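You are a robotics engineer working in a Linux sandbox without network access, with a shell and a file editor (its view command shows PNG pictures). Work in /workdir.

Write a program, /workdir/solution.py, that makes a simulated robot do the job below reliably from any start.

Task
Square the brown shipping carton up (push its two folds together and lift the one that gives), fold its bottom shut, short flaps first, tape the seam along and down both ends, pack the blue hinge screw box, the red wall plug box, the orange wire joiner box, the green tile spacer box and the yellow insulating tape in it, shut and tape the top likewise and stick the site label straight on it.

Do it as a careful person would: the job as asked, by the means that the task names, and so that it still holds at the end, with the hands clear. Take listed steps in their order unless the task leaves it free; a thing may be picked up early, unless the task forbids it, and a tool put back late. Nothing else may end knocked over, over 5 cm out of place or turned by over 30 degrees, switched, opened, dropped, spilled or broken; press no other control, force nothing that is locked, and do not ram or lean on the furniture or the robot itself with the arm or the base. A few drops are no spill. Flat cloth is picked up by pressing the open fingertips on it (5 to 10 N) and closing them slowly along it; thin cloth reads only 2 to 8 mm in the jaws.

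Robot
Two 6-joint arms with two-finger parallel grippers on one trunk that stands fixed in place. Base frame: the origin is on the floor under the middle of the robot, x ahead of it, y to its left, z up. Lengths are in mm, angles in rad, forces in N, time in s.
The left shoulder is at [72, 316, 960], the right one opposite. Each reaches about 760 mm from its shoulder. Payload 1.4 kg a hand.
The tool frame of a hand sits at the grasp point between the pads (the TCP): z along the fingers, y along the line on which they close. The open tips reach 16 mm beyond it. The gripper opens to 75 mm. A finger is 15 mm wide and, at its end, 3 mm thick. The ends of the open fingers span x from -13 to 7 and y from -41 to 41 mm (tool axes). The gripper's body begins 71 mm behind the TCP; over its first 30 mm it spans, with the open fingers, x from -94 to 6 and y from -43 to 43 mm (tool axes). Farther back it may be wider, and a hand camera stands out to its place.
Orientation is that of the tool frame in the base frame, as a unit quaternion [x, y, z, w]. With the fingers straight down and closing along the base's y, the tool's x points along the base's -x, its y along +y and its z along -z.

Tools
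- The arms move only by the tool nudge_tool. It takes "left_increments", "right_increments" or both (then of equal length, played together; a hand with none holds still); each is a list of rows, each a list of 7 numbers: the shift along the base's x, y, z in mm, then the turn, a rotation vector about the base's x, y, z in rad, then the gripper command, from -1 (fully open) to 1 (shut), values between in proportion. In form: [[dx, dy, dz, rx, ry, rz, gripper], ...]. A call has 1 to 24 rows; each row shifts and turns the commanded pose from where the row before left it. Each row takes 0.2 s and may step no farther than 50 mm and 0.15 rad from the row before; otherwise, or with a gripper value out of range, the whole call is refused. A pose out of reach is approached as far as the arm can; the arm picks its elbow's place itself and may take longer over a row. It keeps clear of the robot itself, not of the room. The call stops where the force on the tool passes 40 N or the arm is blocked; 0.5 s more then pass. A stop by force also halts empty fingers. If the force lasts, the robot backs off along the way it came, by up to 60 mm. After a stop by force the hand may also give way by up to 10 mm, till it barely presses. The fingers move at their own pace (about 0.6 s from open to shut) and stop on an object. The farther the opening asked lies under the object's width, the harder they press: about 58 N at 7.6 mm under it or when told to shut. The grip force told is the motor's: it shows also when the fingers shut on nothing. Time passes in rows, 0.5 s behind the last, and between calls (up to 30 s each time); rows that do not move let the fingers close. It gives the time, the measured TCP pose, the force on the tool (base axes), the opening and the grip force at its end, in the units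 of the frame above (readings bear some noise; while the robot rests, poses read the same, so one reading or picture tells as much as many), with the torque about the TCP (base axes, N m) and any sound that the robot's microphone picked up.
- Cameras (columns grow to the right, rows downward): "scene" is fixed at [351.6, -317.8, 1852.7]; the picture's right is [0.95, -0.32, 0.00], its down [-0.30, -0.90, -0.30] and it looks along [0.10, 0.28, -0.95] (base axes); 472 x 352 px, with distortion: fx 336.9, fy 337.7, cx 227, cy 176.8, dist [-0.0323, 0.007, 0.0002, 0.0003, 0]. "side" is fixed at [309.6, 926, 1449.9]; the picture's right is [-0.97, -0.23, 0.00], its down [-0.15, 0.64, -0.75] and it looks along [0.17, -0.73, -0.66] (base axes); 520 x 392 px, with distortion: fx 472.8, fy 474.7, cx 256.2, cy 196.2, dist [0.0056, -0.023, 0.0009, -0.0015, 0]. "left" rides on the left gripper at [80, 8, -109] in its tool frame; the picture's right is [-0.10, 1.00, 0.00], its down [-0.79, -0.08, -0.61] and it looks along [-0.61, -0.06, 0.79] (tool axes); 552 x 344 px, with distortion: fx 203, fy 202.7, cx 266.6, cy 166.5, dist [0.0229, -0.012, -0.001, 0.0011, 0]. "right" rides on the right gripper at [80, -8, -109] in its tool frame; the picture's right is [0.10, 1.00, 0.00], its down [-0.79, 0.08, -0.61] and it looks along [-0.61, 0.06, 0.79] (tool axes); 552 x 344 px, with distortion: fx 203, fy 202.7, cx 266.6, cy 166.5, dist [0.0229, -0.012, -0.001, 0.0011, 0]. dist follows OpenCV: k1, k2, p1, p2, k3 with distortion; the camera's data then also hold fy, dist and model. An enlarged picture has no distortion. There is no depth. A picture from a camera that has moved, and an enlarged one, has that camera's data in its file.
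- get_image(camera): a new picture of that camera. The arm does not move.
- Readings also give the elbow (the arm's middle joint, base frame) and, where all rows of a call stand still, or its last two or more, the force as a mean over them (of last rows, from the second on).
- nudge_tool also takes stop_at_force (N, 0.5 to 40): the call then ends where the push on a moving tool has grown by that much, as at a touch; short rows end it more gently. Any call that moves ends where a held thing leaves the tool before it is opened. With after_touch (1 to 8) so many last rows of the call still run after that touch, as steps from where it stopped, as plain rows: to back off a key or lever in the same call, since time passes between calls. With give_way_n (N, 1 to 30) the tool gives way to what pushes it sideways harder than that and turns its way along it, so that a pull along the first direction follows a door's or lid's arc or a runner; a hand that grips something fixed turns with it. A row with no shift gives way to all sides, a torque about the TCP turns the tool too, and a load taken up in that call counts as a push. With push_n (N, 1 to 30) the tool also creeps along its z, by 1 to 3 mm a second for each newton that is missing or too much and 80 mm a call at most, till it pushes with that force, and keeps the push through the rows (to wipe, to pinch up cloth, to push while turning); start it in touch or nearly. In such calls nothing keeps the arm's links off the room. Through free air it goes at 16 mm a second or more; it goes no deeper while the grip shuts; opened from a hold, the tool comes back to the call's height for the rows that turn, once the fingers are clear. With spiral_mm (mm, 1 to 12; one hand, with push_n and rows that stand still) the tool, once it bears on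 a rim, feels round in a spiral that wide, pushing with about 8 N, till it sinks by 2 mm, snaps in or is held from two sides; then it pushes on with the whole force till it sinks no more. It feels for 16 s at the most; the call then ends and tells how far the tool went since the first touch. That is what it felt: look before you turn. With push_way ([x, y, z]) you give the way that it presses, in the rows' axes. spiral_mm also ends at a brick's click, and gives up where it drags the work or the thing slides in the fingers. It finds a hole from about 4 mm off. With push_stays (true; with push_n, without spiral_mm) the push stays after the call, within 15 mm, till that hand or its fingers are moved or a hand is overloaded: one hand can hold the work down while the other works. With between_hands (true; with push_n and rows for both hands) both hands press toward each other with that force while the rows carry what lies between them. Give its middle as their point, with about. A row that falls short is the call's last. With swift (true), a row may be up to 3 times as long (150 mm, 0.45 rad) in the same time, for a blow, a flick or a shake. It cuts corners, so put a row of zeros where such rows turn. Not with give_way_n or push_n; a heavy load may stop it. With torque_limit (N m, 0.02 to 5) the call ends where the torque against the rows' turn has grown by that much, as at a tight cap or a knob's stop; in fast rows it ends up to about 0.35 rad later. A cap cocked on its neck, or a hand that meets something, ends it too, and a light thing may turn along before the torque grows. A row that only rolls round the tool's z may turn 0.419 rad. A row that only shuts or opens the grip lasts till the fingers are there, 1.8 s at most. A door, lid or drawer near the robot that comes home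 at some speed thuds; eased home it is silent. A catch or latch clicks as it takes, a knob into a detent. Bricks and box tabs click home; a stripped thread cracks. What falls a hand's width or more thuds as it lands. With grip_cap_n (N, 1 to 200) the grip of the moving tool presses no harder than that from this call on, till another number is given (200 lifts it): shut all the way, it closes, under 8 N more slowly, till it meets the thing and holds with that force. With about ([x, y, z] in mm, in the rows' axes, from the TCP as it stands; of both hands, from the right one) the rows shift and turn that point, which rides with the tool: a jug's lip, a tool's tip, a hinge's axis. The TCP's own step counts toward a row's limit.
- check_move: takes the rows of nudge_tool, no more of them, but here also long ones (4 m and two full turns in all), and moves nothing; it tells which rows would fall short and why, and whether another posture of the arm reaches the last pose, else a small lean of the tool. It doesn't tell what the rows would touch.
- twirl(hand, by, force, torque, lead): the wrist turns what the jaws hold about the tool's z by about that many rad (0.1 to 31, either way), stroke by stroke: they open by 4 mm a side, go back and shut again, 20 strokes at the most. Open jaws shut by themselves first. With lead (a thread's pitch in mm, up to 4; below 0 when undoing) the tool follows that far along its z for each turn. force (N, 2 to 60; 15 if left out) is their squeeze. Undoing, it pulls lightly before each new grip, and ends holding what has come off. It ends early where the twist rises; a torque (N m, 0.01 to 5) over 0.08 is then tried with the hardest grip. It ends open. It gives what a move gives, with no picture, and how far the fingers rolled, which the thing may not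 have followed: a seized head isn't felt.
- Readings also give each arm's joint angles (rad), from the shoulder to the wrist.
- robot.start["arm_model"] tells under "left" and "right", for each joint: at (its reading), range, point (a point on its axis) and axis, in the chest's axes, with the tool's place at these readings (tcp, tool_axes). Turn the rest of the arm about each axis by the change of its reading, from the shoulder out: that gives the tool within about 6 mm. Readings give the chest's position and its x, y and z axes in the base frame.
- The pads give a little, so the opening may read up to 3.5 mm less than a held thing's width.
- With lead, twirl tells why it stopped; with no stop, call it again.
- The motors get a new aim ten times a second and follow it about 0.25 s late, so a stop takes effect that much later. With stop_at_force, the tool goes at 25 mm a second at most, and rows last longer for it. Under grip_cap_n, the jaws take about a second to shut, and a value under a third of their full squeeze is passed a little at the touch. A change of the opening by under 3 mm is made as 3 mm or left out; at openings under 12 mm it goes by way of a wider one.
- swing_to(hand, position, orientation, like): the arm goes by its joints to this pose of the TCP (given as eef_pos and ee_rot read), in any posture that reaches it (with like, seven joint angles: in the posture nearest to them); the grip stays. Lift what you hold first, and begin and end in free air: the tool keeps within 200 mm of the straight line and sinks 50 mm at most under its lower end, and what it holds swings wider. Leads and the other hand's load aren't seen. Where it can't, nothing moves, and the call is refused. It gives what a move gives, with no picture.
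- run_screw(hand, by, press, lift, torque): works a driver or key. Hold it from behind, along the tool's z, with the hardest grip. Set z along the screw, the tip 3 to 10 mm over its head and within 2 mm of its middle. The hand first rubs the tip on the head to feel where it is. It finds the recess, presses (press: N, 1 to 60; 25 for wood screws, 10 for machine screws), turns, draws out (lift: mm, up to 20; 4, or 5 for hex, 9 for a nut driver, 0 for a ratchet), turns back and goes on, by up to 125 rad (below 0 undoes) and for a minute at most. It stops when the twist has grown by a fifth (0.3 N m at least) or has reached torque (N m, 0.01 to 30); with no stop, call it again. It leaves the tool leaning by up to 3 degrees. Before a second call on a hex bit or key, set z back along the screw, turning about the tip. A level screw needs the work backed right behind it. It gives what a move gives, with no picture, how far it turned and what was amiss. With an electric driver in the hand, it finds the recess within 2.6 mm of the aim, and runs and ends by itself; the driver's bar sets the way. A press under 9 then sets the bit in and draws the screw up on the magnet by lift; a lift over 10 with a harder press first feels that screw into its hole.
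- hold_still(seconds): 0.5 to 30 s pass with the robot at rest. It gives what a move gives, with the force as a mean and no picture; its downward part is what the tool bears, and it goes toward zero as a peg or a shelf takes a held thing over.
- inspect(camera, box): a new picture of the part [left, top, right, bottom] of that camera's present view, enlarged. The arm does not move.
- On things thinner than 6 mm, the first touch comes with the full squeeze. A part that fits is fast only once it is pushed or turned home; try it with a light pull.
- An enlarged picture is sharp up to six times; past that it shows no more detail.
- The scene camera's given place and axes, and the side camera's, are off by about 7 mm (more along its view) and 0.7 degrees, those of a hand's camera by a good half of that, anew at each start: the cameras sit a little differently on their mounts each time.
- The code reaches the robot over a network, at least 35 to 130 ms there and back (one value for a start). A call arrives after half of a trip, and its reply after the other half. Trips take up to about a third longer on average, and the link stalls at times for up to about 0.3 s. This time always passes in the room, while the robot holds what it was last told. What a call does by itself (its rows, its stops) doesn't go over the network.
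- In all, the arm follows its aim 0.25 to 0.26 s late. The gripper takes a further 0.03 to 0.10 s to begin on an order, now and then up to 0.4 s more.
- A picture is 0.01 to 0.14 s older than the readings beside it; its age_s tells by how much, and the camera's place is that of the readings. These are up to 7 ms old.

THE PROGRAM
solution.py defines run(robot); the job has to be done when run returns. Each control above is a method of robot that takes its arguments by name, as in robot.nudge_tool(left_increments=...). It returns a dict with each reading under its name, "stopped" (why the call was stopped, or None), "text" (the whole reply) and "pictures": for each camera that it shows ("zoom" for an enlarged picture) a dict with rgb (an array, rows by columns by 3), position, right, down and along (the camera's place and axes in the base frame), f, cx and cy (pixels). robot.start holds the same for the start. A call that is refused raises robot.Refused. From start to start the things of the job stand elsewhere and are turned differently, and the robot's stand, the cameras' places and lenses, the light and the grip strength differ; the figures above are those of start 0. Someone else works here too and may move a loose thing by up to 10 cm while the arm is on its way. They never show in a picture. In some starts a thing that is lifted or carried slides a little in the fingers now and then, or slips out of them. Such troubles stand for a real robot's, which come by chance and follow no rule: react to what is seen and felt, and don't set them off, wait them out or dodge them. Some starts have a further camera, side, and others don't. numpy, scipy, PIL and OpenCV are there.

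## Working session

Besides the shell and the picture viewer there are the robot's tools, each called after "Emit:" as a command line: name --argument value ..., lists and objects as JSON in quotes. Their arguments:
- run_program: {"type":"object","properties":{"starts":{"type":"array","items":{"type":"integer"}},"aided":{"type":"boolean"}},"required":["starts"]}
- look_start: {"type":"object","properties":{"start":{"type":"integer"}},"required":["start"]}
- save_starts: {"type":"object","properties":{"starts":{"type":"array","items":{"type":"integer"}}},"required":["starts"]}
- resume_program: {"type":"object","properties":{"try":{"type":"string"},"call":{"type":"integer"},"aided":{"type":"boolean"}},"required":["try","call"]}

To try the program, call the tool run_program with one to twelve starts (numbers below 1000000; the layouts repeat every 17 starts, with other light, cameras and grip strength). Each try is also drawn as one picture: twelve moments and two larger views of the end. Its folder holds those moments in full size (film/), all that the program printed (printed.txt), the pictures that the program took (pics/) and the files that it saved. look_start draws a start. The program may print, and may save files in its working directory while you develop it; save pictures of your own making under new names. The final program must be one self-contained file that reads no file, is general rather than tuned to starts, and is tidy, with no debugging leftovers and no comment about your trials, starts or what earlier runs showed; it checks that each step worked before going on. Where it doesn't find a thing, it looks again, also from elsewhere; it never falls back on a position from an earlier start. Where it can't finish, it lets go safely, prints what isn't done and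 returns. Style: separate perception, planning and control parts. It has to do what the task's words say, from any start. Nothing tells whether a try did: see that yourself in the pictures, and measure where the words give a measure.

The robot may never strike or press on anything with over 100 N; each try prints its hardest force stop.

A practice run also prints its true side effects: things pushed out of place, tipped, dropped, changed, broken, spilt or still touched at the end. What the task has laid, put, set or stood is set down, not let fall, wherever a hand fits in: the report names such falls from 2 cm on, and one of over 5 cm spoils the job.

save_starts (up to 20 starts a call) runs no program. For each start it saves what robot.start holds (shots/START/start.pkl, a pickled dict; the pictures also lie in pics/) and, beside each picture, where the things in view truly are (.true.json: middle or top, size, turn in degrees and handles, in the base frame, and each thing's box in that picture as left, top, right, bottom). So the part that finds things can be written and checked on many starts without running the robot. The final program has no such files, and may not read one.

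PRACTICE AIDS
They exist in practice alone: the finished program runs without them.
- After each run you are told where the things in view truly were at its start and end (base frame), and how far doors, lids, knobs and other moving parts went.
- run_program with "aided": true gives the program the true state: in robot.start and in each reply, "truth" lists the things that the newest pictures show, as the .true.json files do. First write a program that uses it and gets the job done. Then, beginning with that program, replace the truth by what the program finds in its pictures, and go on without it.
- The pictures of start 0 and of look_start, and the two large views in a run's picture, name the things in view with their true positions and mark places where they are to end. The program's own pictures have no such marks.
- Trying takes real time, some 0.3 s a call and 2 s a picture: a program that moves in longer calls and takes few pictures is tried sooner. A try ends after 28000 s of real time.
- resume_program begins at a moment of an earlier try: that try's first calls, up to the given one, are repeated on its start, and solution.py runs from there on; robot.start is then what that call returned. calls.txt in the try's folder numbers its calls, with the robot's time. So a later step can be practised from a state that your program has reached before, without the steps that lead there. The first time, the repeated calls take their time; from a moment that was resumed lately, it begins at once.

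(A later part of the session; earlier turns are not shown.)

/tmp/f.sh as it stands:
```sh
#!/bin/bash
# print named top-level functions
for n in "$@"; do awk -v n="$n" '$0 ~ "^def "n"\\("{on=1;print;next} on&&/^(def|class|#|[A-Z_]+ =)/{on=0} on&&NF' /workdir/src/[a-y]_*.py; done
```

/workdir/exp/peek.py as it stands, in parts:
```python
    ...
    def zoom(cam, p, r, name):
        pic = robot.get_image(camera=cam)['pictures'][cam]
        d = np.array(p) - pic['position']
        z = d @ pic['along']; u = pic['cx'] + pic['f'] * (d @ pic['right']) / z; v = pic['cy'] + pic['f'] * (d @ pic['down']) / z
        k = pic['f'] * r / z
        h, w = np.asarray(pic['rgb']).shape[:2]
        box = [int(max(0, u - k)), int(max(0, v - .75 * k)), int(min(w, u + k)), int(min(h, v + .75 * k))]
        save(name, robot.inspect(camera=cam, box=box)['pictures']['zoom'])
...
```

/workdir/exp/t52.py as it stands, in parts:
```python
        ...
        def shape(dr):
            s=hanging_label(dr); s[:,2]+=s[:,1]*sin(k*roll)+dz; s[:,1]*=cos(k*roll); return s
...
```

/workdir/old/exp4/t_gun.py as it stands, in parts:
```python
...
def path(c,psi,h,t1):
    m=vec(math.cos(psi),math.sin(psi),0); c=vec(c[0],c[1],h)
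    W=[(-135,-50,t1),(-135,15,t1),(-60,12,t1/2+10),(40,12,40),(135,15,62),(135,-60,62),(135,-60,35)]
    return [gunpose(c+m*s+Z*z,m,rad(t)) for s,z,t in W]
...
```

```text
truly, at the end (base frame, mm): brown shipping carton middle [529.0, -9.0, 792.0], turned -90.0 degrees; blue hinge screw box middle [491.0, -80.0, 766.0], turned -92.0 degrees; brown shipping carton inside top [443.0, -9.0, 748.0], turned -90.0 degrees; red wall plug box middle [418.0, -78.0, 767.0], turned -95.0 degrees; orange wire joiner box middle [493.0, 16.0, 764.0], turned 82.0 degrees; green tile spacer box middle [411.0, 26.0, 764.0], turned 87.0 degrees; yellow insulating tape middle [457.0, -72.0, 796.0], turned 96.0 degrees; site label middle [401.0, -6.0, 845.0], turned 0.0 degrees; label feeder middle [366.0, -515.0, 777.0], turned -90.0 degrees; red tape gun middle [445.0, -372.0, 769.0], turned 3.0 degrees
truly, parts that move: brown shipping carton left bottom flap turns from 90 (shut) to 0 (open) degrees: 0 at the start, 0 to 121.9 on the way, 89.7 at the end; brown shipping carton back bottom flap turns from 90 (shut) to 0 (open) degrees: 0 at the start, -12.6 to 90.3 on the way, 90 at the end; brown shipping carton left wall turns from 90 (shut) to 0 (open) degrees: 2 at the start, 2 to 89.9 on the way, 89.9 at the end; brown shipping carton front bottom flap turns from 90 (shut) to 0 (open) degrees: 0 at the start, -1.5 to 90.3 on the way, 90 at the end; brown shipping carton back wall turns from 90 (shut) to 0 (open) degrees: 178 at the start, 45 to 178 on the way, 90.1 at the end; brown shipping carton left top flap turns from 90 (shut) to 0 (open) degrees: 0 at the start, 0 to 120.5 on the way, 89.9 at the end; brown shipping carton front top flap turns from 90 (shut) to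 0 (open) degrees: 0 at the start, -8.2 to 90.3 on the way, 90.1 at the end; brown shipping carton back top flap turns from 90 (shut) to 0 (open) degrees: 0 at the start, -1.6 to 90.3 on the way, 90.1 at the end

start 165: the program ran to its end; ended at 1320 s after 1006 calls; force stops 0; side effects: none; picture: runs/117_start165/film.png
truly, at the start (base frame, mm): brown shipping carton middle [377.0, 121.0, 742.0], turned -75.0 degrees; blue hinge screw box middle [359.0, 471.0, 759.0], turned 131.0 degrees; brown shipping carton inside top [334.0, 110.0, 828.0], turned -75.0 degrees; red wall plug box middle [513.0, 355.0, 760.0], turned -79.0 degrees; orange wire joiner box middle [508.0, 530.0, 758.0], turned 128.0 degrees; green tile spacer box middle [638.0, 460.0, 757.0], turned -112.0 degrees; yellow insulating tape middle [354.0, 373.0, 749.0], turned 176.0 degrees; site label middle [490.0, -396.0, 815.0], turned -81.0 degrees; label feeder middle [515.0, -392.0, 777.0], turned -81.0 degrees; brown shipping carton left wall middle [368.0, 155.0, 749.0], turned to 2.0 degrees (shut 90.0, open 0.0); brown shipping carton left top flap middle [455.0, 177.0, 749.0], turned to 0.0 degrees (shut 90.0, open 0.0); brown shipping carton left bottom flap middle [281.0, 132.0, 749.0], turned to 0.0 degrees (shut 90.0, open 0.0); brown shipping carton right bottom flap middle [342.0, -100.0, 745.0], turned to -0.0 degrees (shut 90.0, open 0.0); brown shipping carton front top flap middle [468.0, 144.0, 742.0], turned to 0.0 degrees (shut 90.0, open 0.0); brown shipping carton front bottom flap middle [286.0, 97.0, 742.0], turned to 0.0 degrees (shut 90.0, open 0.0); brown shipping carton back bottom flap middle [329.0, -67.0, 752.0], turned to 0.0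 degrees (shut 90.0, open 0.0)
truly, at the end (base frame, mm): brown shipping carton middle [523.0, -14.0, 792.0], turned -91.0 degrees; blue hinge screw box middle [484.0, -79.0, 766.0], turned 88.0 degrees; brown shipping carton inside top [436.0, -13.0, 748.0], turned -91.0 degrees; red wall plug box middle [405.0, -80.0, 767.0], turned -91.0 degrees; orange wire joiner box middle [486.0, 16.0, 765.0], turned -93.0 degrees; green tile spacer box middle [405.0, 12.0, 763.0], turned 89.0 degrees; yellow insulating tape middle [447.0, -77.0, 796.0], turned 145.0 degrees; site label middle [397.0, -13.0, 845.0], turned 0.0 degrees; label feeder middle [516.0, -392.0, 777.0], turned -81.0 degrees
truly, parts that move: brown shipping carton left wall turns from 90 (shut) to 0 (open) degrees: 2 at the start, 2 to 90.1 on the way, 88.7 at the end; brown shipping carton left top flap turns from 90 (shut) to 0 (open) degrees: 0 at the start, 0 to 118.6 on the way, 89.9 at the end; brown shipping carton left bottom flap turns from 90 (shut) to 0 (open) degrees: 0 at the start, -0.4 to 121.1 on the way, 89.7 at the end; brown shipping carton right bottom flap turns from 90 (shut) to 0 (open) degrees: -0 at the start, -0 to 120.9 on the way, 89.7 at the end; brown shipping carton front top flap turns from 90 (shut) to 0 (open) degrees: 0 at the start, -8.5 to 90.3 on the way, 90.1 at the end; brown shipping carton front bottom flap turns from 90 (shut) to 0 (open) degrees: 0 at the start, 0 to 90.3 on the way, 90 at the end; brown shipping carton back bottom flap turns from 90 (shut) to 0 (open) degrees: 0 at the start, -13.6 to 90.3 on the way, 90 at the end; brown shipping carton right wall turns from 90 (shut) to 0 (open) degrees: 2 at the start, 2 to 135 on the way, 88.7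 at the end

start 166: the program ran to its end; ended at 1194 s after 909 calls; force stops 0; side effects: none; picture: runs/117_start166/film.png
truly, at the start (base frame, mm): brown shipping carton middle [370.0, 0.0, 742.0], turned -90.0 degrees; blue hinge screw box middle [246.0, 322.0, 759.0], turned -175.0 degrees; brown shipping carton inside top [325.0, 0.0, 828.0], turned -90.0 degrees; red wall plug box middle [274.0, 216.0, 760.0], turned -159.0 degrees; orange wire joiner box middle [346.0, 375.0, 758.0], turned 93.0 degrees; green tile spacer box middle [393.0, 260.0, 757.0], turned -102.0 degrees; yellow insulating tape middle [517.0, 308.0, 749.0], turned -164.0 degrees; site label middle [290.0, -515.0, 815.0], turned -90.0 degrees; brown shipping carton front bottom flap middle [276.0, 0.0, 742.0], turned to 0.0 degrees (shut 90.0, open 0.0); brown shipping carton left bottom flap middle [280.0, 35.0, 749.0], turned to 0.0 degrees (shut 90.0, open 0.0); brown shipping carton back bottom flap middle [276.0, -170.0, 752.0], turned to 0.0 degrees (shut 90.0, open 0.0); brown shipping carton left wall middle [370.0, 35.0, 749.0], turned to 2.0 degrees (shut 90.0, open 0.0); brown shipping carton back wall middle [370.0, -170.0, 752.0], turned to 178.0 degrees (shut 90.0, open 0.0); brown shipping carton right bottom flap middle [280.0, -205.0, 745.0], turned to -0.0 degrees (shut 90.0, open 0.0); brown shipping carton right wall middle [370.0, -205.0, 745.0], turned to 2.0 degrees (shut 90.0, open 0.0); brown shipping carton front top flap middle [464.0, 0.0, 742.0], turned to 0.0 degrees (shut 90.0, open 0.0)
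truly, at the end (base frame, mm): brown shipping carton middle [519.0, -8.0, 792.0], turned -91.0 degrees; blue hinge screw box middle [476.0, -74.0, 766.0], turned 90.0 degrees; brown shipping carton inside top [432.0, -7.0, 748.0], turned -91.0 degrees; red wall plug box middle [400.0, -76.0, 767.0], turned 90.0 degrees; orange wire joiner box middle [484.0, 18.0, 764.0], turned 86.0 degrees; green tile spacer box middle [400.0, 23.0, 764.0], turned -90.0 degrees; yellow insulating tape middle [441.0, -68.0, 796.0], turned 173.0 degrees; site label middle [393.0, -8.0, 845.0], turned 0.0 degrees; label feeder middle [316.0, -515.0, 777.0], turned -90.0 degrees; red tape gun middle [399.0, -375.0, 769.0], turned 3.0 degrees
truly, parts that move: brown shipping carton front bottom flap turns from 90 (shut) to 0 (open) degrees: 0 at the start, -0.1 to 90.3 on the way, 90 at the end; brown shipping carton left bottom flap turns from 90 (shut) to 0 (open) degrees: 0 at the start, -0.4 to 117.7 on the way, 89.7 at the end; brown shipping carton back bottom flap turns from 90 (shut) to 0 (open) degrees: 0 at the start, -13.2 to 90.3 on the way, 90 at the end; brown shipping carton left wall turns from 90 (shut) to 0 (open) degrees: 2 at the start, 2 to 90.2 on the way, 88.7 at the end; brown shipping carton back wall turns from 90 (shut) to 0 (open) degrees: 178 at the start, 45 to 178 on the way, 91.3 at the end; brown shipping carton right bottom flap turns from 90 (shut) to 0 (open) degrees: -0 at the start, -0.6 to 121.7 on the way, 89.7 at the end; brown shipping carton right wall turns from 90 (shut) to 0 (open) degrees: 2 at the start, 2 to 135 on the way, 88.7 at the end; brown shipping carton front top flap turns from 90 (shut) to 0 (open) degrees: 0 at the start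, -10.1 to 90.3 on the way, 90.1 at the end

start 167: the program ran to its end; ended at 1112 s after 847 calls; force stops 0; side effects: none; picture: runs/117_start167/film.png
truly, at the start (base frame, mm): brown shipping carton middle [393.0, -15.0, 742.0], turned -82.0 degrees; blue hinge screw box middle [431.0, 293.0, 759.0], turned 123.0 degrees; brown shipping carton inside top [349.0, -21.0, 828.0], turned -82.0 degrees; red wall plug box middle [434.0, 170.0, 760.0], turned -9.0 degrees; orange wire joiner box middle [330.0, 293.0, 758.0], turned 76.0 degrees; green tile spacer box middle [567.0, 261.0, 757.0], turned -98.0 degrees; yellow insulating tape middle [699.0, 267.0, 749.0], turned 84.0 degrees; site label middle [354.0, -528.0, 815.0], turned -120.0 degrees; label feeder middle [376.0, -541.0, 777.0], turned -120.0 degrees; red tape gun middle [450.0, -359.0, 769.0], turned -2.0 degrees; brown shipping carton right bottom flap middle [332.0, -230.0, 745.0], turned to -0.0 degrees (shut 90.0, open 0.0); brown shipping carton back bottom flap middle [324.0, -196.0, 752.0], turned to 0.0 degrees (shut 90.0, open 0.0); brown shipping carton back wall middle [417.0, -183.0, 752.0], turned to 178.0 degrees (shut 90.0, open 0.0); brown shipping carton right top flap middle [510.0, -205.0, 745.0], turned to -0.0 degrees (shut 90.0, open 0.0); brown shipping carton back top flap middle [509.0, -170.0, 752.0], turned to 0.0 degrees (shut 90.0, open 0.0)
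truly, at the end (base frame, mm): brown shipping carton middle [524.0, -10.0, 792.0], turned -91.0 degrees; blue hinge screw box middle [481.0, -74.0, 766.0], turned 88.0 degrees; brown shipping carton inside top [437.0, -8.0, 748.0], turned -91.0 degrees; red wall plug box middle [407.0, -75.0, 767.0], turned -91.0 degrees; orange wire joiner box middle [486.0, 19.0, 765.0], turned 83.0 degrees; green tile spacer box middle [408.0, 22.0, 764.0], turned -92.0 degrees; yellow insulating tape middle [446.0, -71.0, 796.0], turned 4.0 degrees; site label middle [396.0, -8.0, 845.0], turned -1.0 degrees; label feeder middle [376.0, -541.0, 777.0], turned -120.0 degrees; red tape gun middle [454.0, -365.0, 769.0], turned -2.0 degrees
truly, parts that move: brown shipping carton right bottom flap turns from 90 (shut) to 0 (open) degrees: -0 at the start, -0 to 118.7 on the way, 89.7 at the end; brown shipping carton back bottom flap turns from 90 (shut) to 0 (open) degrees: 0 at the start, -14.3 to 90.3 on the way, 90 at the end; brown shipping carton back wall turns from 90 (shut) to 0 (open) degrees: 178 at the start, 45 to 178 on the way, 91.8 at the end; brown shipping carton right top flap turns from 90 (shut) to 0 (open) degrees: -0 at the start, -0.5 to 111.7 on the way, 89.8 at the end; brown shipping carton back top flap turns from 90 (shut) to 0 (open) degrees: 0 at the start, -1.5 to 90.3 on the way, 90.1 at the end; brown shipping carton left top flap turns from 90 (shut) to 0 (open) degrees: 0 at the start, 0 to 123.9 on the way, 89.8 at the end; brown shipping carton left wall turns from 90 (shut) to 0 (open) degrees: 2 at the start, 2 to 90 on the way, 88.2 at the end; brown shipping carton front top flap turns from 90 (shut) to 0 (open) degrees: 0 at the start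, -10.6 to 90.3 on the way, 90.1 at the end

start 168: the program ran to its end; ended at 1160 s after 830 calls; force stops 0; side effects: none; picture: runs/117_start168/film.png
truly, at the start (base frame, mm): brown shipping carton middle [404.0, -20.0, 742.0], turned -103.0 degrees; blue hinge screw box middle [299.0, 359.0, 759.0], turned 53.0 degrees; brown shipping carton inside top [361.0, -10.0, 828.0], turned -103.0 degrees; red wall plug box middle [407.0, 364.0, 760.0], turned -74.0 degrees; orange wire joiner box middle [536.0, 200.0, 758.0], turned 97.0 degrees; green tile spacer box middle [339.0, 230.0, 757.0], turned 58.0 degrees; yellow insulating tape middle [555.0, 367.0, 749.0], turned -28.0 degrees; site label middle [403.0, -553.0, 815.0], turned -109.0 degrees; brown shipping carton front bottom flap middle [313.0, 1.0, 742.0], turned to 0.0 degrees (shut 90.0, open 0.0); brown shipping carton left bottom flap middle [324.0, 34.0, 749.0], turned to 0.0 degrees (shut 90.0, open 0.0); brown shipping carton back bottom flap middle [276.0, -165.0, 752.0], turned to 0.0 degrees (shut 90.0, open 0.0); brown shipping carton left wall middle [412.0, 14.0, 749.0], turned to 2.0 degrees (shut 90.0, open 0.0); brown shipping carton back wall middle [367.0, -186.0, 752.0], turned to 178.0 degrees (shut 90.0, open 0.0); brown shipping carton front top flap middle [496.0, -40.0, 742.0], turned to 0.0 degrees (shut 90.0, open 0.0); brown shipping carton left top flap middle [500.0, -5.0, 749.0], turned to 0.0 degrees (shut 90.0, open 0.0); brown shipping carton back top flap middle [459.0, -206.0, 752.0], turned to 0.0 degrees (shut 90.0, open 0.0)
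truly, at the end (base frame, mm): brown shipping carton middle [514.0, -10.0, 792.0], turned -90.0 degrees; blue hinge screw box middle [474.0, -82.0, 766.0], turned -91.0 degrees; brown shipping carton inside top [427.0, -10.0, 748.0], turned -90.0 degrees; red wall plug box middle [396.0, -77.0, 767.0], turned -89.0 degrees; orange wire joiner box middle [475.0, 18.0, 764.0], turned 82.0 degrees; yellow insulating tape middle [436.0, -73.0, 796.0], turned -78.0 degrees; site label middle [387.0, -8.0, 845.0], turned -1.0 degrees; label feeder middle [428.0, -561.0, 777.0], turned -109.0 degrees; red tape gun middle [525.0, -367.0, 769.0], turned 0.0 degrees
truly, parts that move: brown shipping carton front bottom flap turns from 90 (shut) to 0 (open) degrees: 0 at the start, -0.3 to 90.3 on the way, 90 at the end; brown shipping carton left bottom flap turns from 90 (shut) to 0 (open) degrees: 0 at the start, -0.1 to 119.6 on the way, 89.7 at the end; brown shipping carton back bottom flap turns from 90 (shut) to 0 (open) degrees: 0 at the start, -14.1 to 90.3 on the way, 90 at the end; brown shipping carton left wall turns from 90 (shut) to 0 (open) degrees: 2 at the start, 2 to 89.9 on the way, 88.6 at the end; brown shipping carton back wall turns from 90 (shut) to 0 (open) degrees: 178 at the start, 45 to 178 on the way, 91.4 at the end; brown shipping carton front top flap turns from 90 (shut) to 0 (open) degrees: 0 at the start, -9.9 to 90.3 on the way, 90.2 at the end; brown shipping carton left top flap turns from 90 (shut) to 0 (open) degrees: 0 at the start, 0 to 120.3 on the way, 89.9 at the end; brown shipping carton back top flap turns from 90 (shut) to 0 (open) degrees: 0 at the start, -1 to 90.3 on the way, 90.2 at the end

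start 169: the program ran to its end; ended at 1219 s after 958 calls; force stops 0; side effects: none; picture: runs/117_start169/film.png
truly, at the start (base frame, mm): brown shipping carton middle [520.0, 50.0, 742.0], turned -90.0 degrees; blue hinge screw box middle [462.0, 410.0, 759.0], turned 132.0 degrees; brown shipping carton inside top [475.0, 50.0, 828.0], turned -90.0 degrees; red wall plug box middle [440.0, 245.0, 760.0], turned -2.0 degrees; orange wire joiner box middle [567.0, 318.0, 758.0], turned 176.0 degrees; green tile spacer box middle [672.0, 232.0, 757.0], turned 41.0 degrees; yellow insulating tape middle [634.0, 423.0, 749.0], turned -103.0 degrees; site label middle [440.0, -465.0, 815.0], turned -90.0 degrees; brown shipping carton back bottom flap middle [426.0, -120.0, 752.0], turned to 0.0 degrees (shut 90.0, open 0.0); brown shipping carton front bottom flap middle [426.0, 50.0, 742.0], turned to 0.0 degrees (shut 90.0, open 0.0); brown shipping carton right bottom flap middle [430.0, -155.0, 745.0], turned to -0.0 degrees (shut 90.0, open 0.0); brown shipping carton left bottom flap middle [430.0, 85.0, 749.0], turned to 0.0 degrees (shut 90.0, open 0.0); brown shipping carton back wall middle [520.0, -120.0, 752.0], turned to 178.0 degrees (shut 90.0, open 0.0); brown shipping carton left wall middle [520.0, 85.0, 749.0], turned to 2.0 degrees (shut 90.0, open 0.0); brown shipping carton back top flap middle [614.0, -120.0, 752.0], turned to 0.0 degrees (shut 90.0, open 0.0); brown shipping carton front top flap middle [614.0, 50.0, 742.0], turned to 0.0 degrees (shut 90.0, open 0.0)
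truly, at the end (base frame, mm): brown shipping carton middle [520.0, -7.0, 792.0], turned -90.0 degrees; blue hinge screw box middle [478.0, -70.0, 766.0], turned 89.0 degrees; brown shipping carton inside top [434.0, -6.0, 748.0], turned -90.0 degrees; red wall plug box middle [404.0, -68.0, 767.0], turned -90.0 degrees; orange wire joiner box middle [481.0, 20.0, 764.0], turned 87.0 degrees; green tile spacer box middle [401.0, 29.0, 764.0], turned -93.0 degrees; yellow insulating tape middle [446.0, -64.0, 796.0], turned -175.0 degrees; site label middle [393.0, -7.0, 845.0], turned 0.0 degrees; label feeder middle [466.0, -465.0, 777.0], turned -90.0 degrees
truly, parts that move: brown shipping carton back bottom flap turns from 90 (shut) to 0 (open) degrees: 0 at the start, -13.3 to 90.3 on the way, 90 at the end; brown shipping carton front bottom flap turns from 90 (shut) to 0 (open) degrees: 0 at the start, -0.1 to 90.3 on the way, 90 at the end; brown shipping carton right bottom flap turns from 90 (shut) to 0 (open) degrees: -0 at the start, -0 to 121.7 on the way, 89.7 at the end; brown shipping carton left bottom flap turns from 90 (shut) to 0 (open) degrees: 0 at the start, -0.3 to 114.1 on the way, 89.7 at the end; brown shipping carton back wall turns from 90 (shut) to 0 (open) degrees: 178 at the start, 45 to 178 on the way, 91.4 at the end; brown shipping carton left wall turns from 90 (shut) to 0 (open) degrees: 2 at the start, 2 to 90 on the way, 88.6 at the end; brown shipping carton back top flap turns from 90 (shut) to 0 (open) degrees: 0 at the start, -1.5 to 90.3 on the way, 90.2 at the end; brown shipping carton front top flap turns from 90 (shut) to 0 (open) degrees: 0 at the start, -9.5 to 90.3 on the way, 90.2 at the end

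start 170: the program ran to its end; ended at 1334 s after 1048 calls; force stops 0; side effects: none; picture: runs/117_start170/film.png
truly, at the start (base frame, mm): brown shipping carton middle [520.0, 100.0, 742.0], turned -90.0 degrees; blue hinge screw box middle [398.0, 312.0, 759.0], turned 68.0 degrees; brown shipping carton inside top [475.0, 100.0, 828.0], turned -90.0 degrees; red wall plug box middle [418.0, 500.0, 760.0], turned -6.0 degrees; orange wire joiner box middle [703.0, 355.0, 758.0], turned -160.0 degrees; green tile spacer box middle [525.0, 311.0, 757.0], turned -90.0 degrees; yellow insulating tape middle [632.0, 482.0, 749.0], turned -110.0 degrees; site label middle [440.0, -415.0, 815.0], turned -90.0 degrees; brown shipping carton back bottom flap middle [426.0, -70.0, 752.0], turned to 0.0 degrees (shut 90.0, open 0.0); brown shipping carton right bottom flap middle [430.0, -105.0, 745.0], turned to -0.0 degrees (shut 90.0, open 0.0); brown shipping carton left bottom flap middle [430.0, 135.0, 749.0], turned to 0.0 degrees (shut 90.0, open 0.0); brown shipping carton front bottom flap middle [426.0, 100.0, 742.0], turned to 0.0 degrees (shut 90.0, open 0.0); brown shipping carton back wall middle [520.0, -70.0, 752.0], turned to 178.0 degrees (shut 90.0, open 0.0); brown shipping carton left wall middle [520.0, 135.0, 749.0], turned to 2.0 degrees (shut 90.0, open 0.0); brown shipping carton right wall middle [520.0, -105.0, 745.0], turned to 2.0 degrees (shut 90.0, open 0.0); brown shipping carton left top flap middle [610.0, 135.0, 749.0], turned to 0.0 degrees (shut 90.0, open 0.0)
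truly, at the end (base frame, mm): brown shipping carton middle [518.0, -15.0, 792.0], turned -91.0 degrees; blue hinge screw box middle [474.0, -84.0, 766.0], turned -92.0 degrees; brown shipping carton inside top [432.0, -14.0, 748.0], turned -91.0 degrees; red wall plug box middle [402.0, -77.0, 767.0], turned -86.0 degrees; orange wire joiner box middle [479.0, 10.0, 764.0], turned 84.0 degrees; green tile spacer box middle [401.0, 16.0, 764.0], turned -91.0 degrees; yellow insulating tape middle [441.0, -75.0, 796.0], turned 156.0 degrees; site label middle [391.0, -17.0, 845.0], turned 2.0 degrees; label feeder middle [466.0, -415.0, 777.0], turned -90.0 degrees
truly, parts that move: brown shipping carton back bottom flap turns from 90 (shut) to 0 (open) degrees: 0 at the start, -12.3 to 90.3 on the way, 90 at the end; brown shipping carton right bottom flap turns from 90 (shut) to 0 (open) degrees: -0 at the start, -0 to 112.6 on the way, 89.7 at the end; brown shipping carton left bottom flap turns from 90 (shut) to 0 (open) degrees: 0 at the start, 0 to 113.3 on the way, 89.7 at the end; brown shipping carton front bottom flap turns from 90 (shut) to 0 (open) degrees: 0 at the start, -0.1 to 90.3 on the way, 90 at the end; brown shipping carton back wall turns from 90 (shut) to 0 (open) degrees: 178 at the start, 45 to 178 on the way, 91.8 at the end; brown shipping carton left wall turns from 90 (shut) to 0 (open) degrees: 2 at the start, 2 to 90 on the way, 88.2 at the end; brown shipping carton right wall turns from 90 (shut) to 0 (open) degrees: 2 at the start, 2 to 135 on the way, 88.2 at the end; brown shipping carton left top flap turns from 90 (shut) to 0 (open) degrees: 0 at the start, 0 to 120.3 on the way, 89.9 at the end

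start 171: the program ran to its end; ended at 1111 s after 864 calls; force stops 0; side effects: none; picture: runs/117_start171/film.png
truly, at the start (base frame, mm): brown shipping carton middle [470.0, 50.0, 742.0], turned -90.0 degrees; blue hinge screw box middle [350.0, 421.0, 759.0], turned -91.0 degrees; brown shipping carton inside top [425.0, 50.0, 828.0], turned -90.0 degrees; red wall plug box middle [390.0, 245.0, 760.0], turned -2.0 degrees; orange wire joiner box middle [492.0, 441.0, 758.0], turned -33.0 degrees; green tile spacer box middle [606.0, 247.0, 757.0], turned 48.0 degrees; yellow insulating tape middle [635.0, 362.0, 749.0], turned -11.0 degrees; site label middle [390.0, -465.0, 815.0], turned -90.0 degrees; brown shipping carton back bottom flap middle [376.0, -120.0, 752.0], turned to 0.0 degrees (shut 90.0, open 0.0); brown shipping carton right bottom flap middle [380.0, -155.0, 745.0], turned to -0.0 degrees (shut 90.0, open 0.0); brown shipping carton front bottom flap middle [376.0, 50.0, 742.0], turned to 0.0 degrees (shut 90.0, open 0.0); brown shipping carton left bottom flap middle [380.0, 85.0, 749.0], turned to 0.0 degrees (shut 90.0, open 0.0); brown shipping carton back wall middle [470.0, -120.0, 752.0], turned to 178.0 degrees (shut 90.0, open 0.0); brown shipping carton right wall middle [470.0, -155.0, 745.0], turned to 2.0 degrees (shut 90.0, open 0.0); brown shipping carton left wall middle [470.0, 85.0, 749.0], turned to 2.0 degrees (shut 90.0, open 0.0); brown shipping carton back top flap middle [564.0, -120.0, 752.0], turned to 0.0 degrees (shut 90.0, open 0.0)
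truly, at the end (base frame, mm): brown shipping carton middle [524.0, -9.0, 792.0], turned -90.0 degrees; blue hinge screw box middle [481.0, -79.0, 766.0], turned 90.0 degrees; brown shipping carton inside top [437.0, -9.0, 748.0], turned -90.0 degrees; red wall plug box middle [409.0, -77.0, 767.0], turned -89.0 degrees; orange wire joiner box middle [487.0, 18.0, 764.0], turned -91.0 degrees; green tile spacer box middle [407.0, 21.0, 764.0], turned -91.0 degrees; yellow insulating tape middle [448.0, -73.0, 796.0], turned -74.0 degrees; site label middle [396.0, -13.0, 845.0], turned 1.0 degrees; label feeder middle [416.0, -465.0, 777.0], turned -90.0 degrees; red tape gun middle [490.0, -328.0, 769.0], turned 3.0 degrees
truly, parts that move: brown shipping carton back bottom flap turns from 90 (shut) to 0 (open) degrees: 0 at the start, -12.3 to 90.3 on the way, 90 at the end; brown shipping carton right bottom flap turns from 90 (shut) to 0 (open) degrees: -0 at the start, -0 to 120.7 on the way, 89.7 at the end; brown shipping carton front bottom flap turns from 90 (shut) to 0 (open) degrees: 0 at the start, -0.1 to 90.3 on the way, 90 at the end; brown shipping carton left bottom flap turns from 90 (shut) to 0 (open) degrees: 0 at the start, 0 to 121.3 on the way, 89.7 at the end; brown shipping carton back wall turns from 90 (shut) to 0 (open) degrees: 178 at the start, 45 to 178 on the way, 92.2 at the end; brown shipping carton right wall turns from 90 (shut) to 0 (open) degrees: 2 at the start, 2 to 135 on the way, 87.8 at the end; brown shipping carton left wall turns from 90 (shut) to 0 (open) degrees: 2 at the start, 2 to 90.3 on the way, 87.8 at the end; brown shipping carton back top flap turns from 90 (shut) to 0 (open) degrees: 0 at the start, -2.6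 to 90.3 on the way, 90.1 at the end

start 172: the program ran to its end; ended at 1219 s after 936 calls; force stops 0; side effects: none; picture: runs/117_start172/film.png
truly, at the start (base frame, mm): brown shipping carton middle [465.0, 7.0, 742.0], turned -100.0 degrees; blue hinge screw box middle [430.0, 344.0, 759.0], turned 139.0 degrees; brown shipping carton inside top [421.0, 15.0, 828.0], turned -100.0 degrees; red wall plug box middle [298.0, 207.0, 760.0], turned 111.0 degrees; orange wire joiner box middle [410.0, 226.0, 758.0], turned 11.0 degrees; green tile spacer box middle [541.0, 203.0, 757.0], turned -175.0 degrees; yellow insulating tape middle [597.0, 291.0, 749.0], turned 1.0 degrees; site label middle [363.0, -529.0, 815.0], turned -84.0 degrees; brown shipping carton back bottom flap middle [343.0, -143.0, 752.0], turned to 0.0 degrees (shut 90.0, open 0.0); brown shipping carton right bottom flap middle [340.0, -179.0, 745.0], turned to -0.0 degrees (shut 90.0, open 0.0); brown shipping carton front bottom flap middle [373.0, 24.0, 742.0], turned to 0.0 degrees (shut 90.0, open 0.0); brown shipping carton left bottom flap middle [383.0, 58.0, 749.0], turned to 0.0 degrees (shut 90.0, open 0.0); brown shipping carton back wall middle [435.0, -160.0, 752.0], turned to 178.0 degrees (shut 90.0, open 0.0); brown shipping carton right wall middle [429.0, -195.0, 745.0], turned to 2.0 degrees (shut 90.0, open 0.0); brown shipping carton left wall middle [471.0, 42.0, 749.0], turned to 2.0 degrees (shut 90.0, open 0.0); brown shipping carton back top flap middle [527.0, -176.0, 752.0], turned to 0.0 degrees (shut 90.0, open 0.0)
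truly, at the end (base frame, mm): brown shipping carton middle [528.0, -7.0, 792.0], turned -90.0 degrees; brown shipping carton inside top [441.0, -6.0, 748.0], turned -90.0 degrees; red wall plug box middle [411.0, -71.0, 767.0], turned 92.0 degrees; orange wire joiner box middle [489.0, 19.0, 764.0], turned -97.0 degrees; green tile spacer box middle [408.0, 26.0, 764.0], turned 89.0 degrees; yellow insulating tape middle [450.0, -63.0, 796.0], turned -82.0 degrees; site label middle [403.0, -8.0, 845.0], turned 0.0 degrees; label feeder middle [389.0, -526.0, 777.0], turned -84.0 degrees; red tape gun middle [428.0, -363.0, 769.0], turned -5.0 degrees
truly, parts that move: brown shipping carton back bottom flap turns from 90 (shut) to 0 (open) degrees: 0 at the start, -12.4 to 90.3 on the way, 90 at the end; brown shipping carton right bottom flap turns from 90 (shut) to 0 (open) degrees: -0 at the start, -0.2 to 118.5 on the way, 89.7 at the end; brown shipping carton front bottom flap turns from 90 (shut) to 0 (open) degrees: 0 at the start, -0.1 to 90.3 on the way, 90 at the end; brown shipping carton left bottom flap turns from 90 (shut) to 0 (open) degrees: 0 at the start, 0 to 122.2 on the way, 89.7 at the end; brown shipping carton back wall turns from 90 (shut) to 0 (open) degrees: 178 at the start, 45 to 178 on the way, 91.5 at the end; brown shipping carton right wall turns from 90 (shut) to 0 (open) degrees: 2 at the start, 2 to 135 on the way, 88.5 at the end; brown shipping carton left wall turns from 90 (shut) to 0 (open) degrees: 2 at the start, 2 to 90.3 on the way, 88.5 at the end; brown shipping carton back top flap turns from 90 (shut) to 0 (open) degrees: 0 at the start, -1.8 to 90.3 on the way, 90.2 at the end
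```

```bash
cd /workdir && for d in runs/117_start*; do echo "$d: $(cat $d/printed.txt | tr '\n' '|' | cut -c1-300)"; done; ls runs/117_start161 runs/117_start161/film; cat ovw.sh; head -5 runs/117_start161/calls.txt | cut -c1-200
```

```text
runs/117_start161: 
runs/117_start162: 
runs/117_start163: 
runs/117_start164: 
runs/117_start165: 
runs/117_start166: 
runs/117_start167: 
runs/117_start168: 
runs/117_start169: 
runs/117_start170: 
runs/117_start171: 
runs/117_start172: 
runs/117_start161:
calls.txt
film
film.png
pics
printed.txt
solution.py

runs/117_start161/film:
00_0s.png
01_35s.png
02_80s.png
03_120s.png
04_180s.png
05_255s.png
06_391s.png
07_542s.png
08_708s.png
09_831s.png
10_973s.png
11_1101s.png
#!/bin/bash
# ovw.sh RUN : repeated steps and troubles per start
for d in /workdir/runs/$1_*; do echo "$(basename $d): rep $(grep '^== [0-9]' $d/log.txt | awk '{c[$2]++} END{for(k in c) if(c[k]>1) printf "%s×%d ",k,c[k]}') extra $(grep '^== \(6\|8\|13\|19\|21\|23\|27\) ' $d/log.txt | awk '{printf "%s ",$2}') $(grep -c thud $d/log.txt) thud"
awk '/^== /{s=$2} /!!|stopped in/{print "    ["s"]",$0}' $d/log.txt | grep -v "step failed" | sed 's/ e(.*) F/ F/; s/ | [SL](.*[0-9])//; s/; the commanded.*//' | cut -c1-140 | uniq -c | head -${2:-8}; done
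1 0.1 s check_move
2 3.0 s nudge_tool
3 3.1 s check_move
4 6.9 s nudge_tool
5 6.9 s get_image
```

View /workdir/runs/117_start165/film.png

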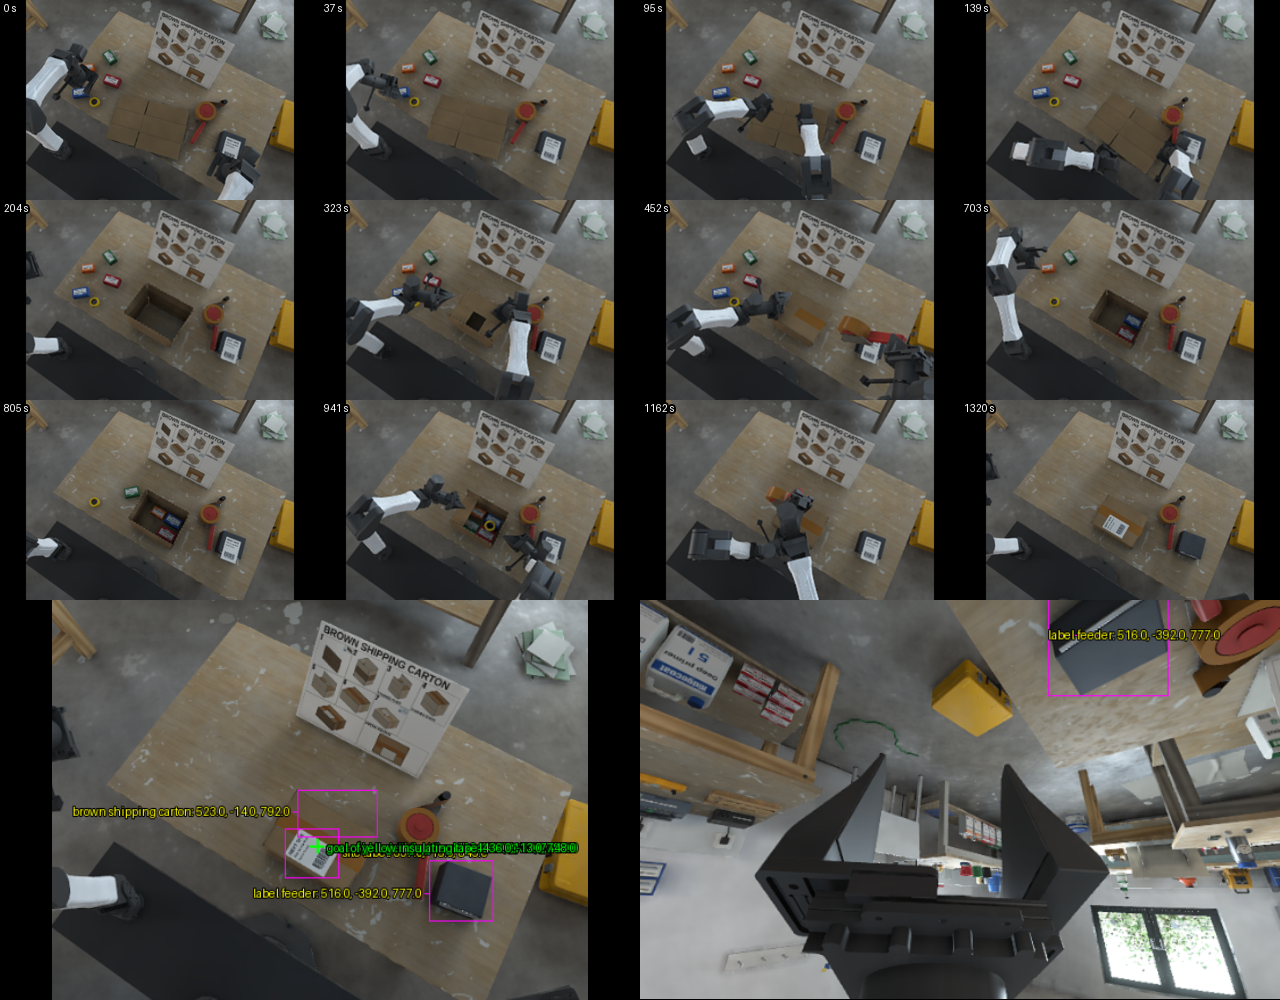

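```bash
cd /workdir && cat cs.py pt.py; for d in runs/117_start*; do echo "$d $(ls $d/pics/*.png | sed 's/.*\///' | sort -n | tail -4 | tr '\n' ' ')"; done; cat runs/117_start161/pics/$(ls runs/117_start161/pics | grep json | sort -n | tail -1)
```

```text
import sys,cv2,numpy as np
d=sys.argv[1]; fs=sys.argv[3:]; cols=int(sys.argv[2]); W=480;H=360
ims=[]
for f in fs:
    im=cv2.imread(d+'/'+f+'.png'); k=min(W/im.shape[1],H/im.shape[0]); im=cv2.resize(im,None,fx=k,fy=k,interpolation=cv2.INTER_AREA)
    g=min(2.0,230/np.percentile(im,99.5)); im=(255*np.clip(im*g/255,0,1)**0.8).astype(np.uint8)
    o=np.zeros((H,W,3),np.uint8); o[:im.shape[0],:im.shape[1]]=im[:H,:W]; cv2.putText(o,f,(4,14),0,0.5,(0,255,255),1); ims.append(o)
while len(ims)%cols: ims.append(ims[0]*0)
cv2.imwrite('/workdir/v/a.png',np.vstack([np.hstack(ims[i:i+cols]) for i in range(0,len(ims),cols)]))
"""pt.py RUN t0 t1: the pictures of an unaided try between two times (call number, time, name)."""
import sys,glob,os
run,t0,t1=sys.argv[1],float(sys.argv[2]),float(sys.argv[3])
calls=[l.split() for l in open(f'runs/{run}/calls.txt')]
shots=[(int(c[0]),float(c[1])) for c in calls if c[3] in('get_image','inspect')]
fs=sorted((os.path.basename(f)[:-4] for f in glob.glob(f'runs/{run}/pics/*.png')),key=lambda f:int(f.split('_')[0]))
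fs=[f for f in fs if int(f.split('_')[0])>0]
print(len(shots),len(fs))
last=-9
out=[]
for (c,t),f in zip(shots,fs):
    if t0<=t<=t1 and not(f.endswith('zoom') and t-last<0.15): out.append(f'{f}@{t:.0f}(c{c})')
    last=t
print(' '.join(out))
runs/117_start161 868_zoom.png 900_zoom.png 901_zoom.png 906_right.png 
runs/117_start162 886_zoom.png 916_zoom.png 917_zoom.png 922_right.png 
runs/117_start163 857_zoom.png 884_zoom.png 885_zoom.png 890_right.png 
runs/117_start164 871_zoom.png 904_zoom.png 905_zoom.png 910_right.png 
runs/117_start165 1018_zoom.png 1050_zoom.png 1051_zoom.png 1056_right.png 
runs/117_start166 917_zoom.png 951_zoom.png 952_zoom.png 957_right.png 
runs/117_start167 856_zoom.png 889_zoom.png 890_zoom.png 896_right.png 
runs/117_start168 839_zoom.png 873_zoom.png 874_zoom.png 879_right.png 
runs/117_start169 969_zoom.png 1003_zoom.png 1004_zoom.png 1009_right.png 
runs/117_start170 1063_zoom.png 1095_zoom.png 1096_zoom.png 1101_right.png 
runs/117_start171 878_zoom.png 907_zoom.png 908_zoom.png 913_right.png 
runs/117_start172 947_zoom.png 979_zoom.png 980_zoom.png 985_right.png 
{"position": [294.5, -408.3, 1003.6], "right": [-0.1014, 0.9946, -0.0202], "down": [0.7705, 0.0913, 0.6309], "along": [0.6293, 0.0484, -0.7756], "f": 203.0, "cx": 266.6, "cy": 166.5, "fy": 202.7, "dist": [0.0229, -0.012, -0.001, 0.0011, 0], "model": "radial", "age_s": 0.103}
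```

```bash
cd /workdir && rm -f v/a.png && python3 - <<'E'
import glob,cv2,numpy as np,os
ims=[]
for d in sorted(glob.glob('runs/117_start*')):
    fs=sorted(glob.glob(d+'/pics/*zoom.png'),key=lambda f:int(os.path.basename(f).split('_')[0]))
    im=cv2.imread(fs[-1]); W,H=440,330; k=min(W/im.shape[1],H/im.shape[0]); im=cv2.resize(im,None,fx=k,fy=k,interpolation=cv2.INTER_AREA)
    g=min(2.0,230/np.percentile(im,99.5)); im=(255*np.clip(im*g/255,0,1)**0.8).astype(np.uint8)
    o=np.zeros((H,W,3),np.uint8); o[:im.shape[0],:im.shape[1]]=im[:H,:W]; cv2.putText(o,d[-3:],(4,16),0,0.6,(0,255,255),2); ims.append(o)
cv2.imwrite('v/a.png',np.vstack([np.hstack(ims[i:i+3]) for i in range(0,12,3)]))
E
```

```text
(no output)
```

View /workdir/v/a.png

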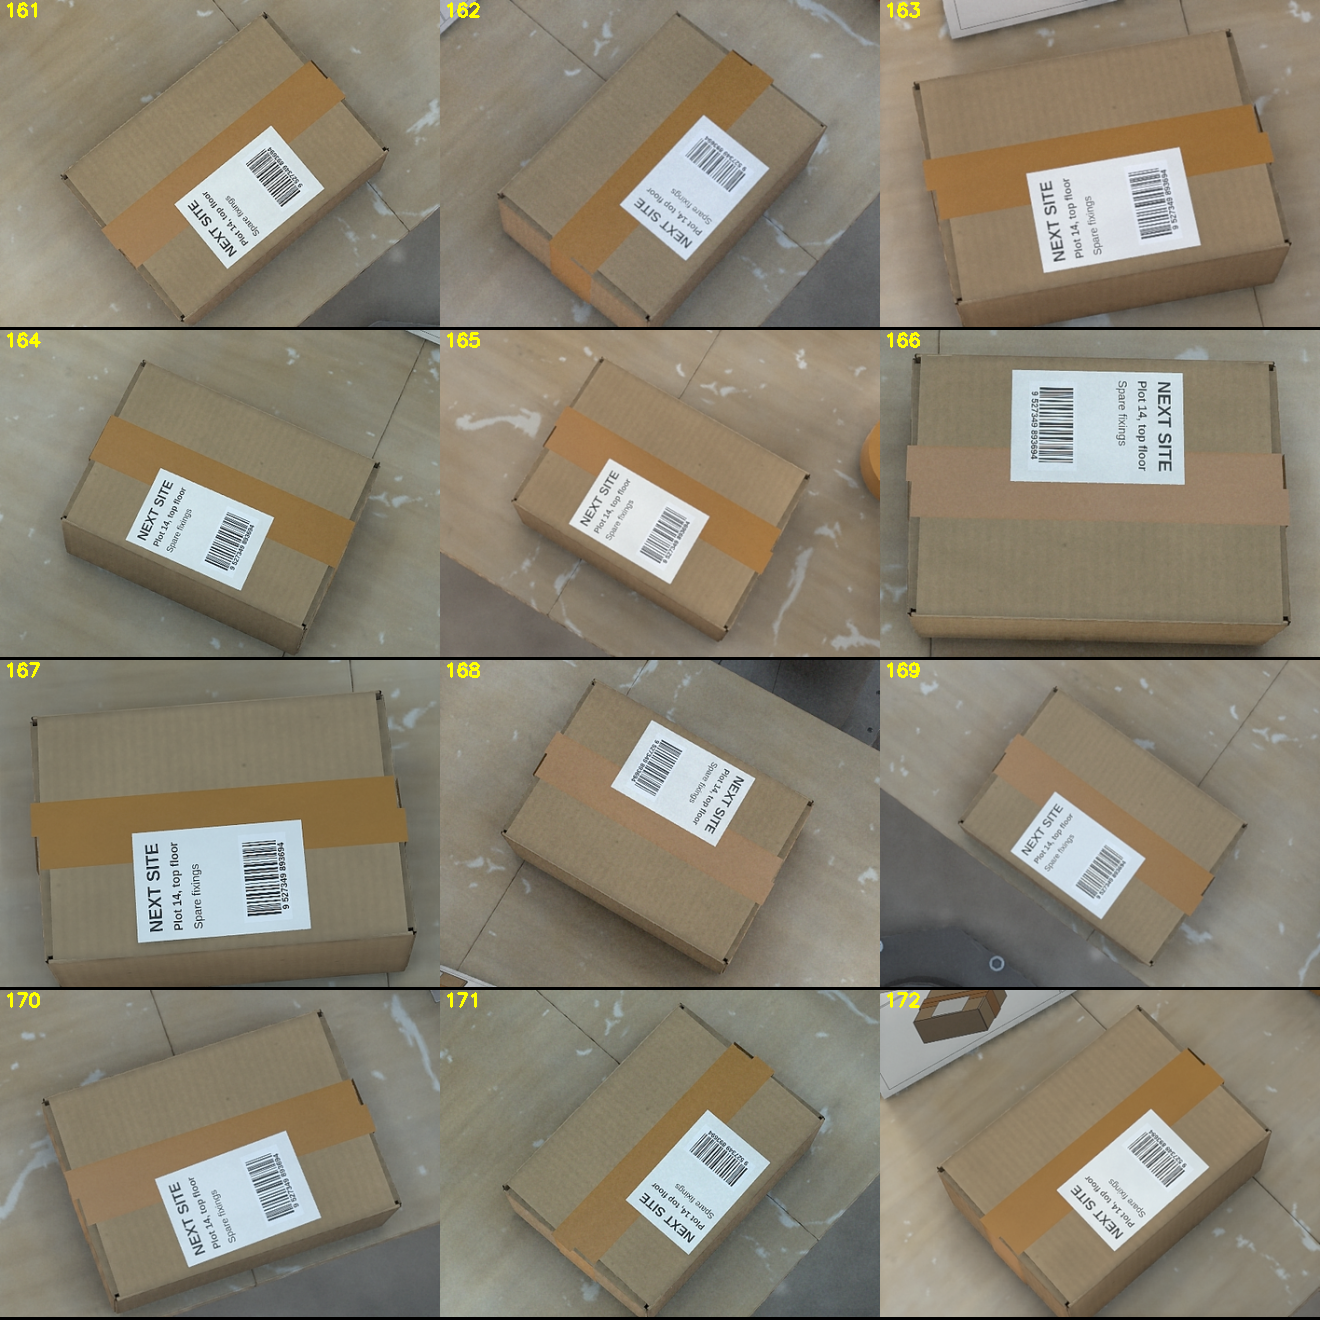

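```bash
cd /workdir && /tmp/f.sh taped tape_shut labelled; sed -n '/def carry_out/,/def stand_back/p' src/n_work.py; grep -n "hold_still" src/[a-y]*.py; for d in runs/117_start*; do echo "$d: $(awk '$4=="hold_still"{printf "%s ",$2}' $d/calls.txt)"; done; awk '{print $4}' runs/117_start165/calls.txt | sort | uniq -c
```

```text
def taped(w):
    """Whether all of the seam and both ends show tape; notes the halves that do not."""
    carton = w.carton()
    def shown(hand):
        K, (seam, leg) = carton.pose, tape_cells(carton.pose, hand)
        return all(shows_tape(w.see(hand, np.vstack([cells + x * K.R[:, 0] for x in (-42, 0, 42)]), normal), K, cells)
                   for cells, normal in ((seam, Z), (leg, SIDE[hand] * K.R[:, 1])))
    w.untaped = [hand for hand in ('right', 'left') if carton.upper != FOLDED or not shown(hand)]
    return not w.untaped
def tape_shut(w):
    """Takes the gun, runs it over each half of the seam that lacks tape, and puts it back."""
    w.carry_out(Step('taking the tape gun', take_gun, gun_in_hand))
    try:
        for half in w.untaped:
            carton, tape_half = w.carton(), tape_left_half if half == 'left' else tape_right_half
            tape_half(w, carton, seam_frame(carton, half, w.passes[half, carton.lower]), measure_gun(w))
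            w.passes[half, carton.lower] += 1
    except Trouble:
        w.recover()
        raise
    finally:
        w.carry_out(Step('putting the tape gun back', put_gun_back, lambda w: not w.arms.load['right']))
        w.try_out(TIDYING_GUN)
        w.try_out(PLACING)
def labelled(w):
    if w.label_hold or w.label_half_on:
        return False
    carton = w.carton()
    top = carton.pose * (lattice(2 * FLANK, 2 * END) + TOP * Z)
    found = find_label(Chart([w.see('left', top)], top.min(0)[:2] - 10, top.max(0)[:2] + 10, top[0, 2], step=1.0))
    if found.misfit > 2 * WELL_SEEN:
        return False
    require(abs(wrap(found.pose.yaw - label_place(carton.pose).yaw, 180)) < 10, 'the label is stuck on askew')
    return True
    def carry_out(self, step):
        """Does a step unless it is done, checks it, and tries again where it did not work."""
        complaint = None
        for attempt in range(step.tries + 1):
            try:
                if complaint:
                    self.recover()
                if step.done(self):
                    return
                if attempt < step.tries:
                    complaint, self.attempt = None, attempt
                    step.act(self)
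            except GivenUp:
                raise
            except Trouble as trouble:
                complaint = str(trouble)
        raise GivenUp(complaint or '%s did not work' % step.name)

    def try_out(self, step):
        """For a step that the job can go on without for now."""
        try:
            self.carry_out(step)
        except Trouble:
            self.recover()
src/m_arms.py:133:        self.call('hold_still', seconds=seconds)
runs/117_start161: 126.2 1096.2 
runs/117_start162: 146.1 739.6 1150.6 
runs/117_start163: 146.2 1122.0 
runs/117_start164: 144.2 216.2 1180.2 
runs/117_start165: 153.8 794.1 1315.5 
runs/117_start166: 151.3 715.0 1189.0 
runs/117_start167: 146.2 1108.6 
runs/117_start168: 157.7 1156.0 
runs/117_start169: 148.1 667.0 1215.2 
runs/117_start170: 118.4 166.3 244.0 852.7 1330.1 
runs/117_start171: 122.9 579.2 1107.3 
runs/117_start172: 165.7 654.2 1214.7 
    445 check_move
     39 get_image
      3 hold_still
     74 inspect
    445 nudge_tool
```

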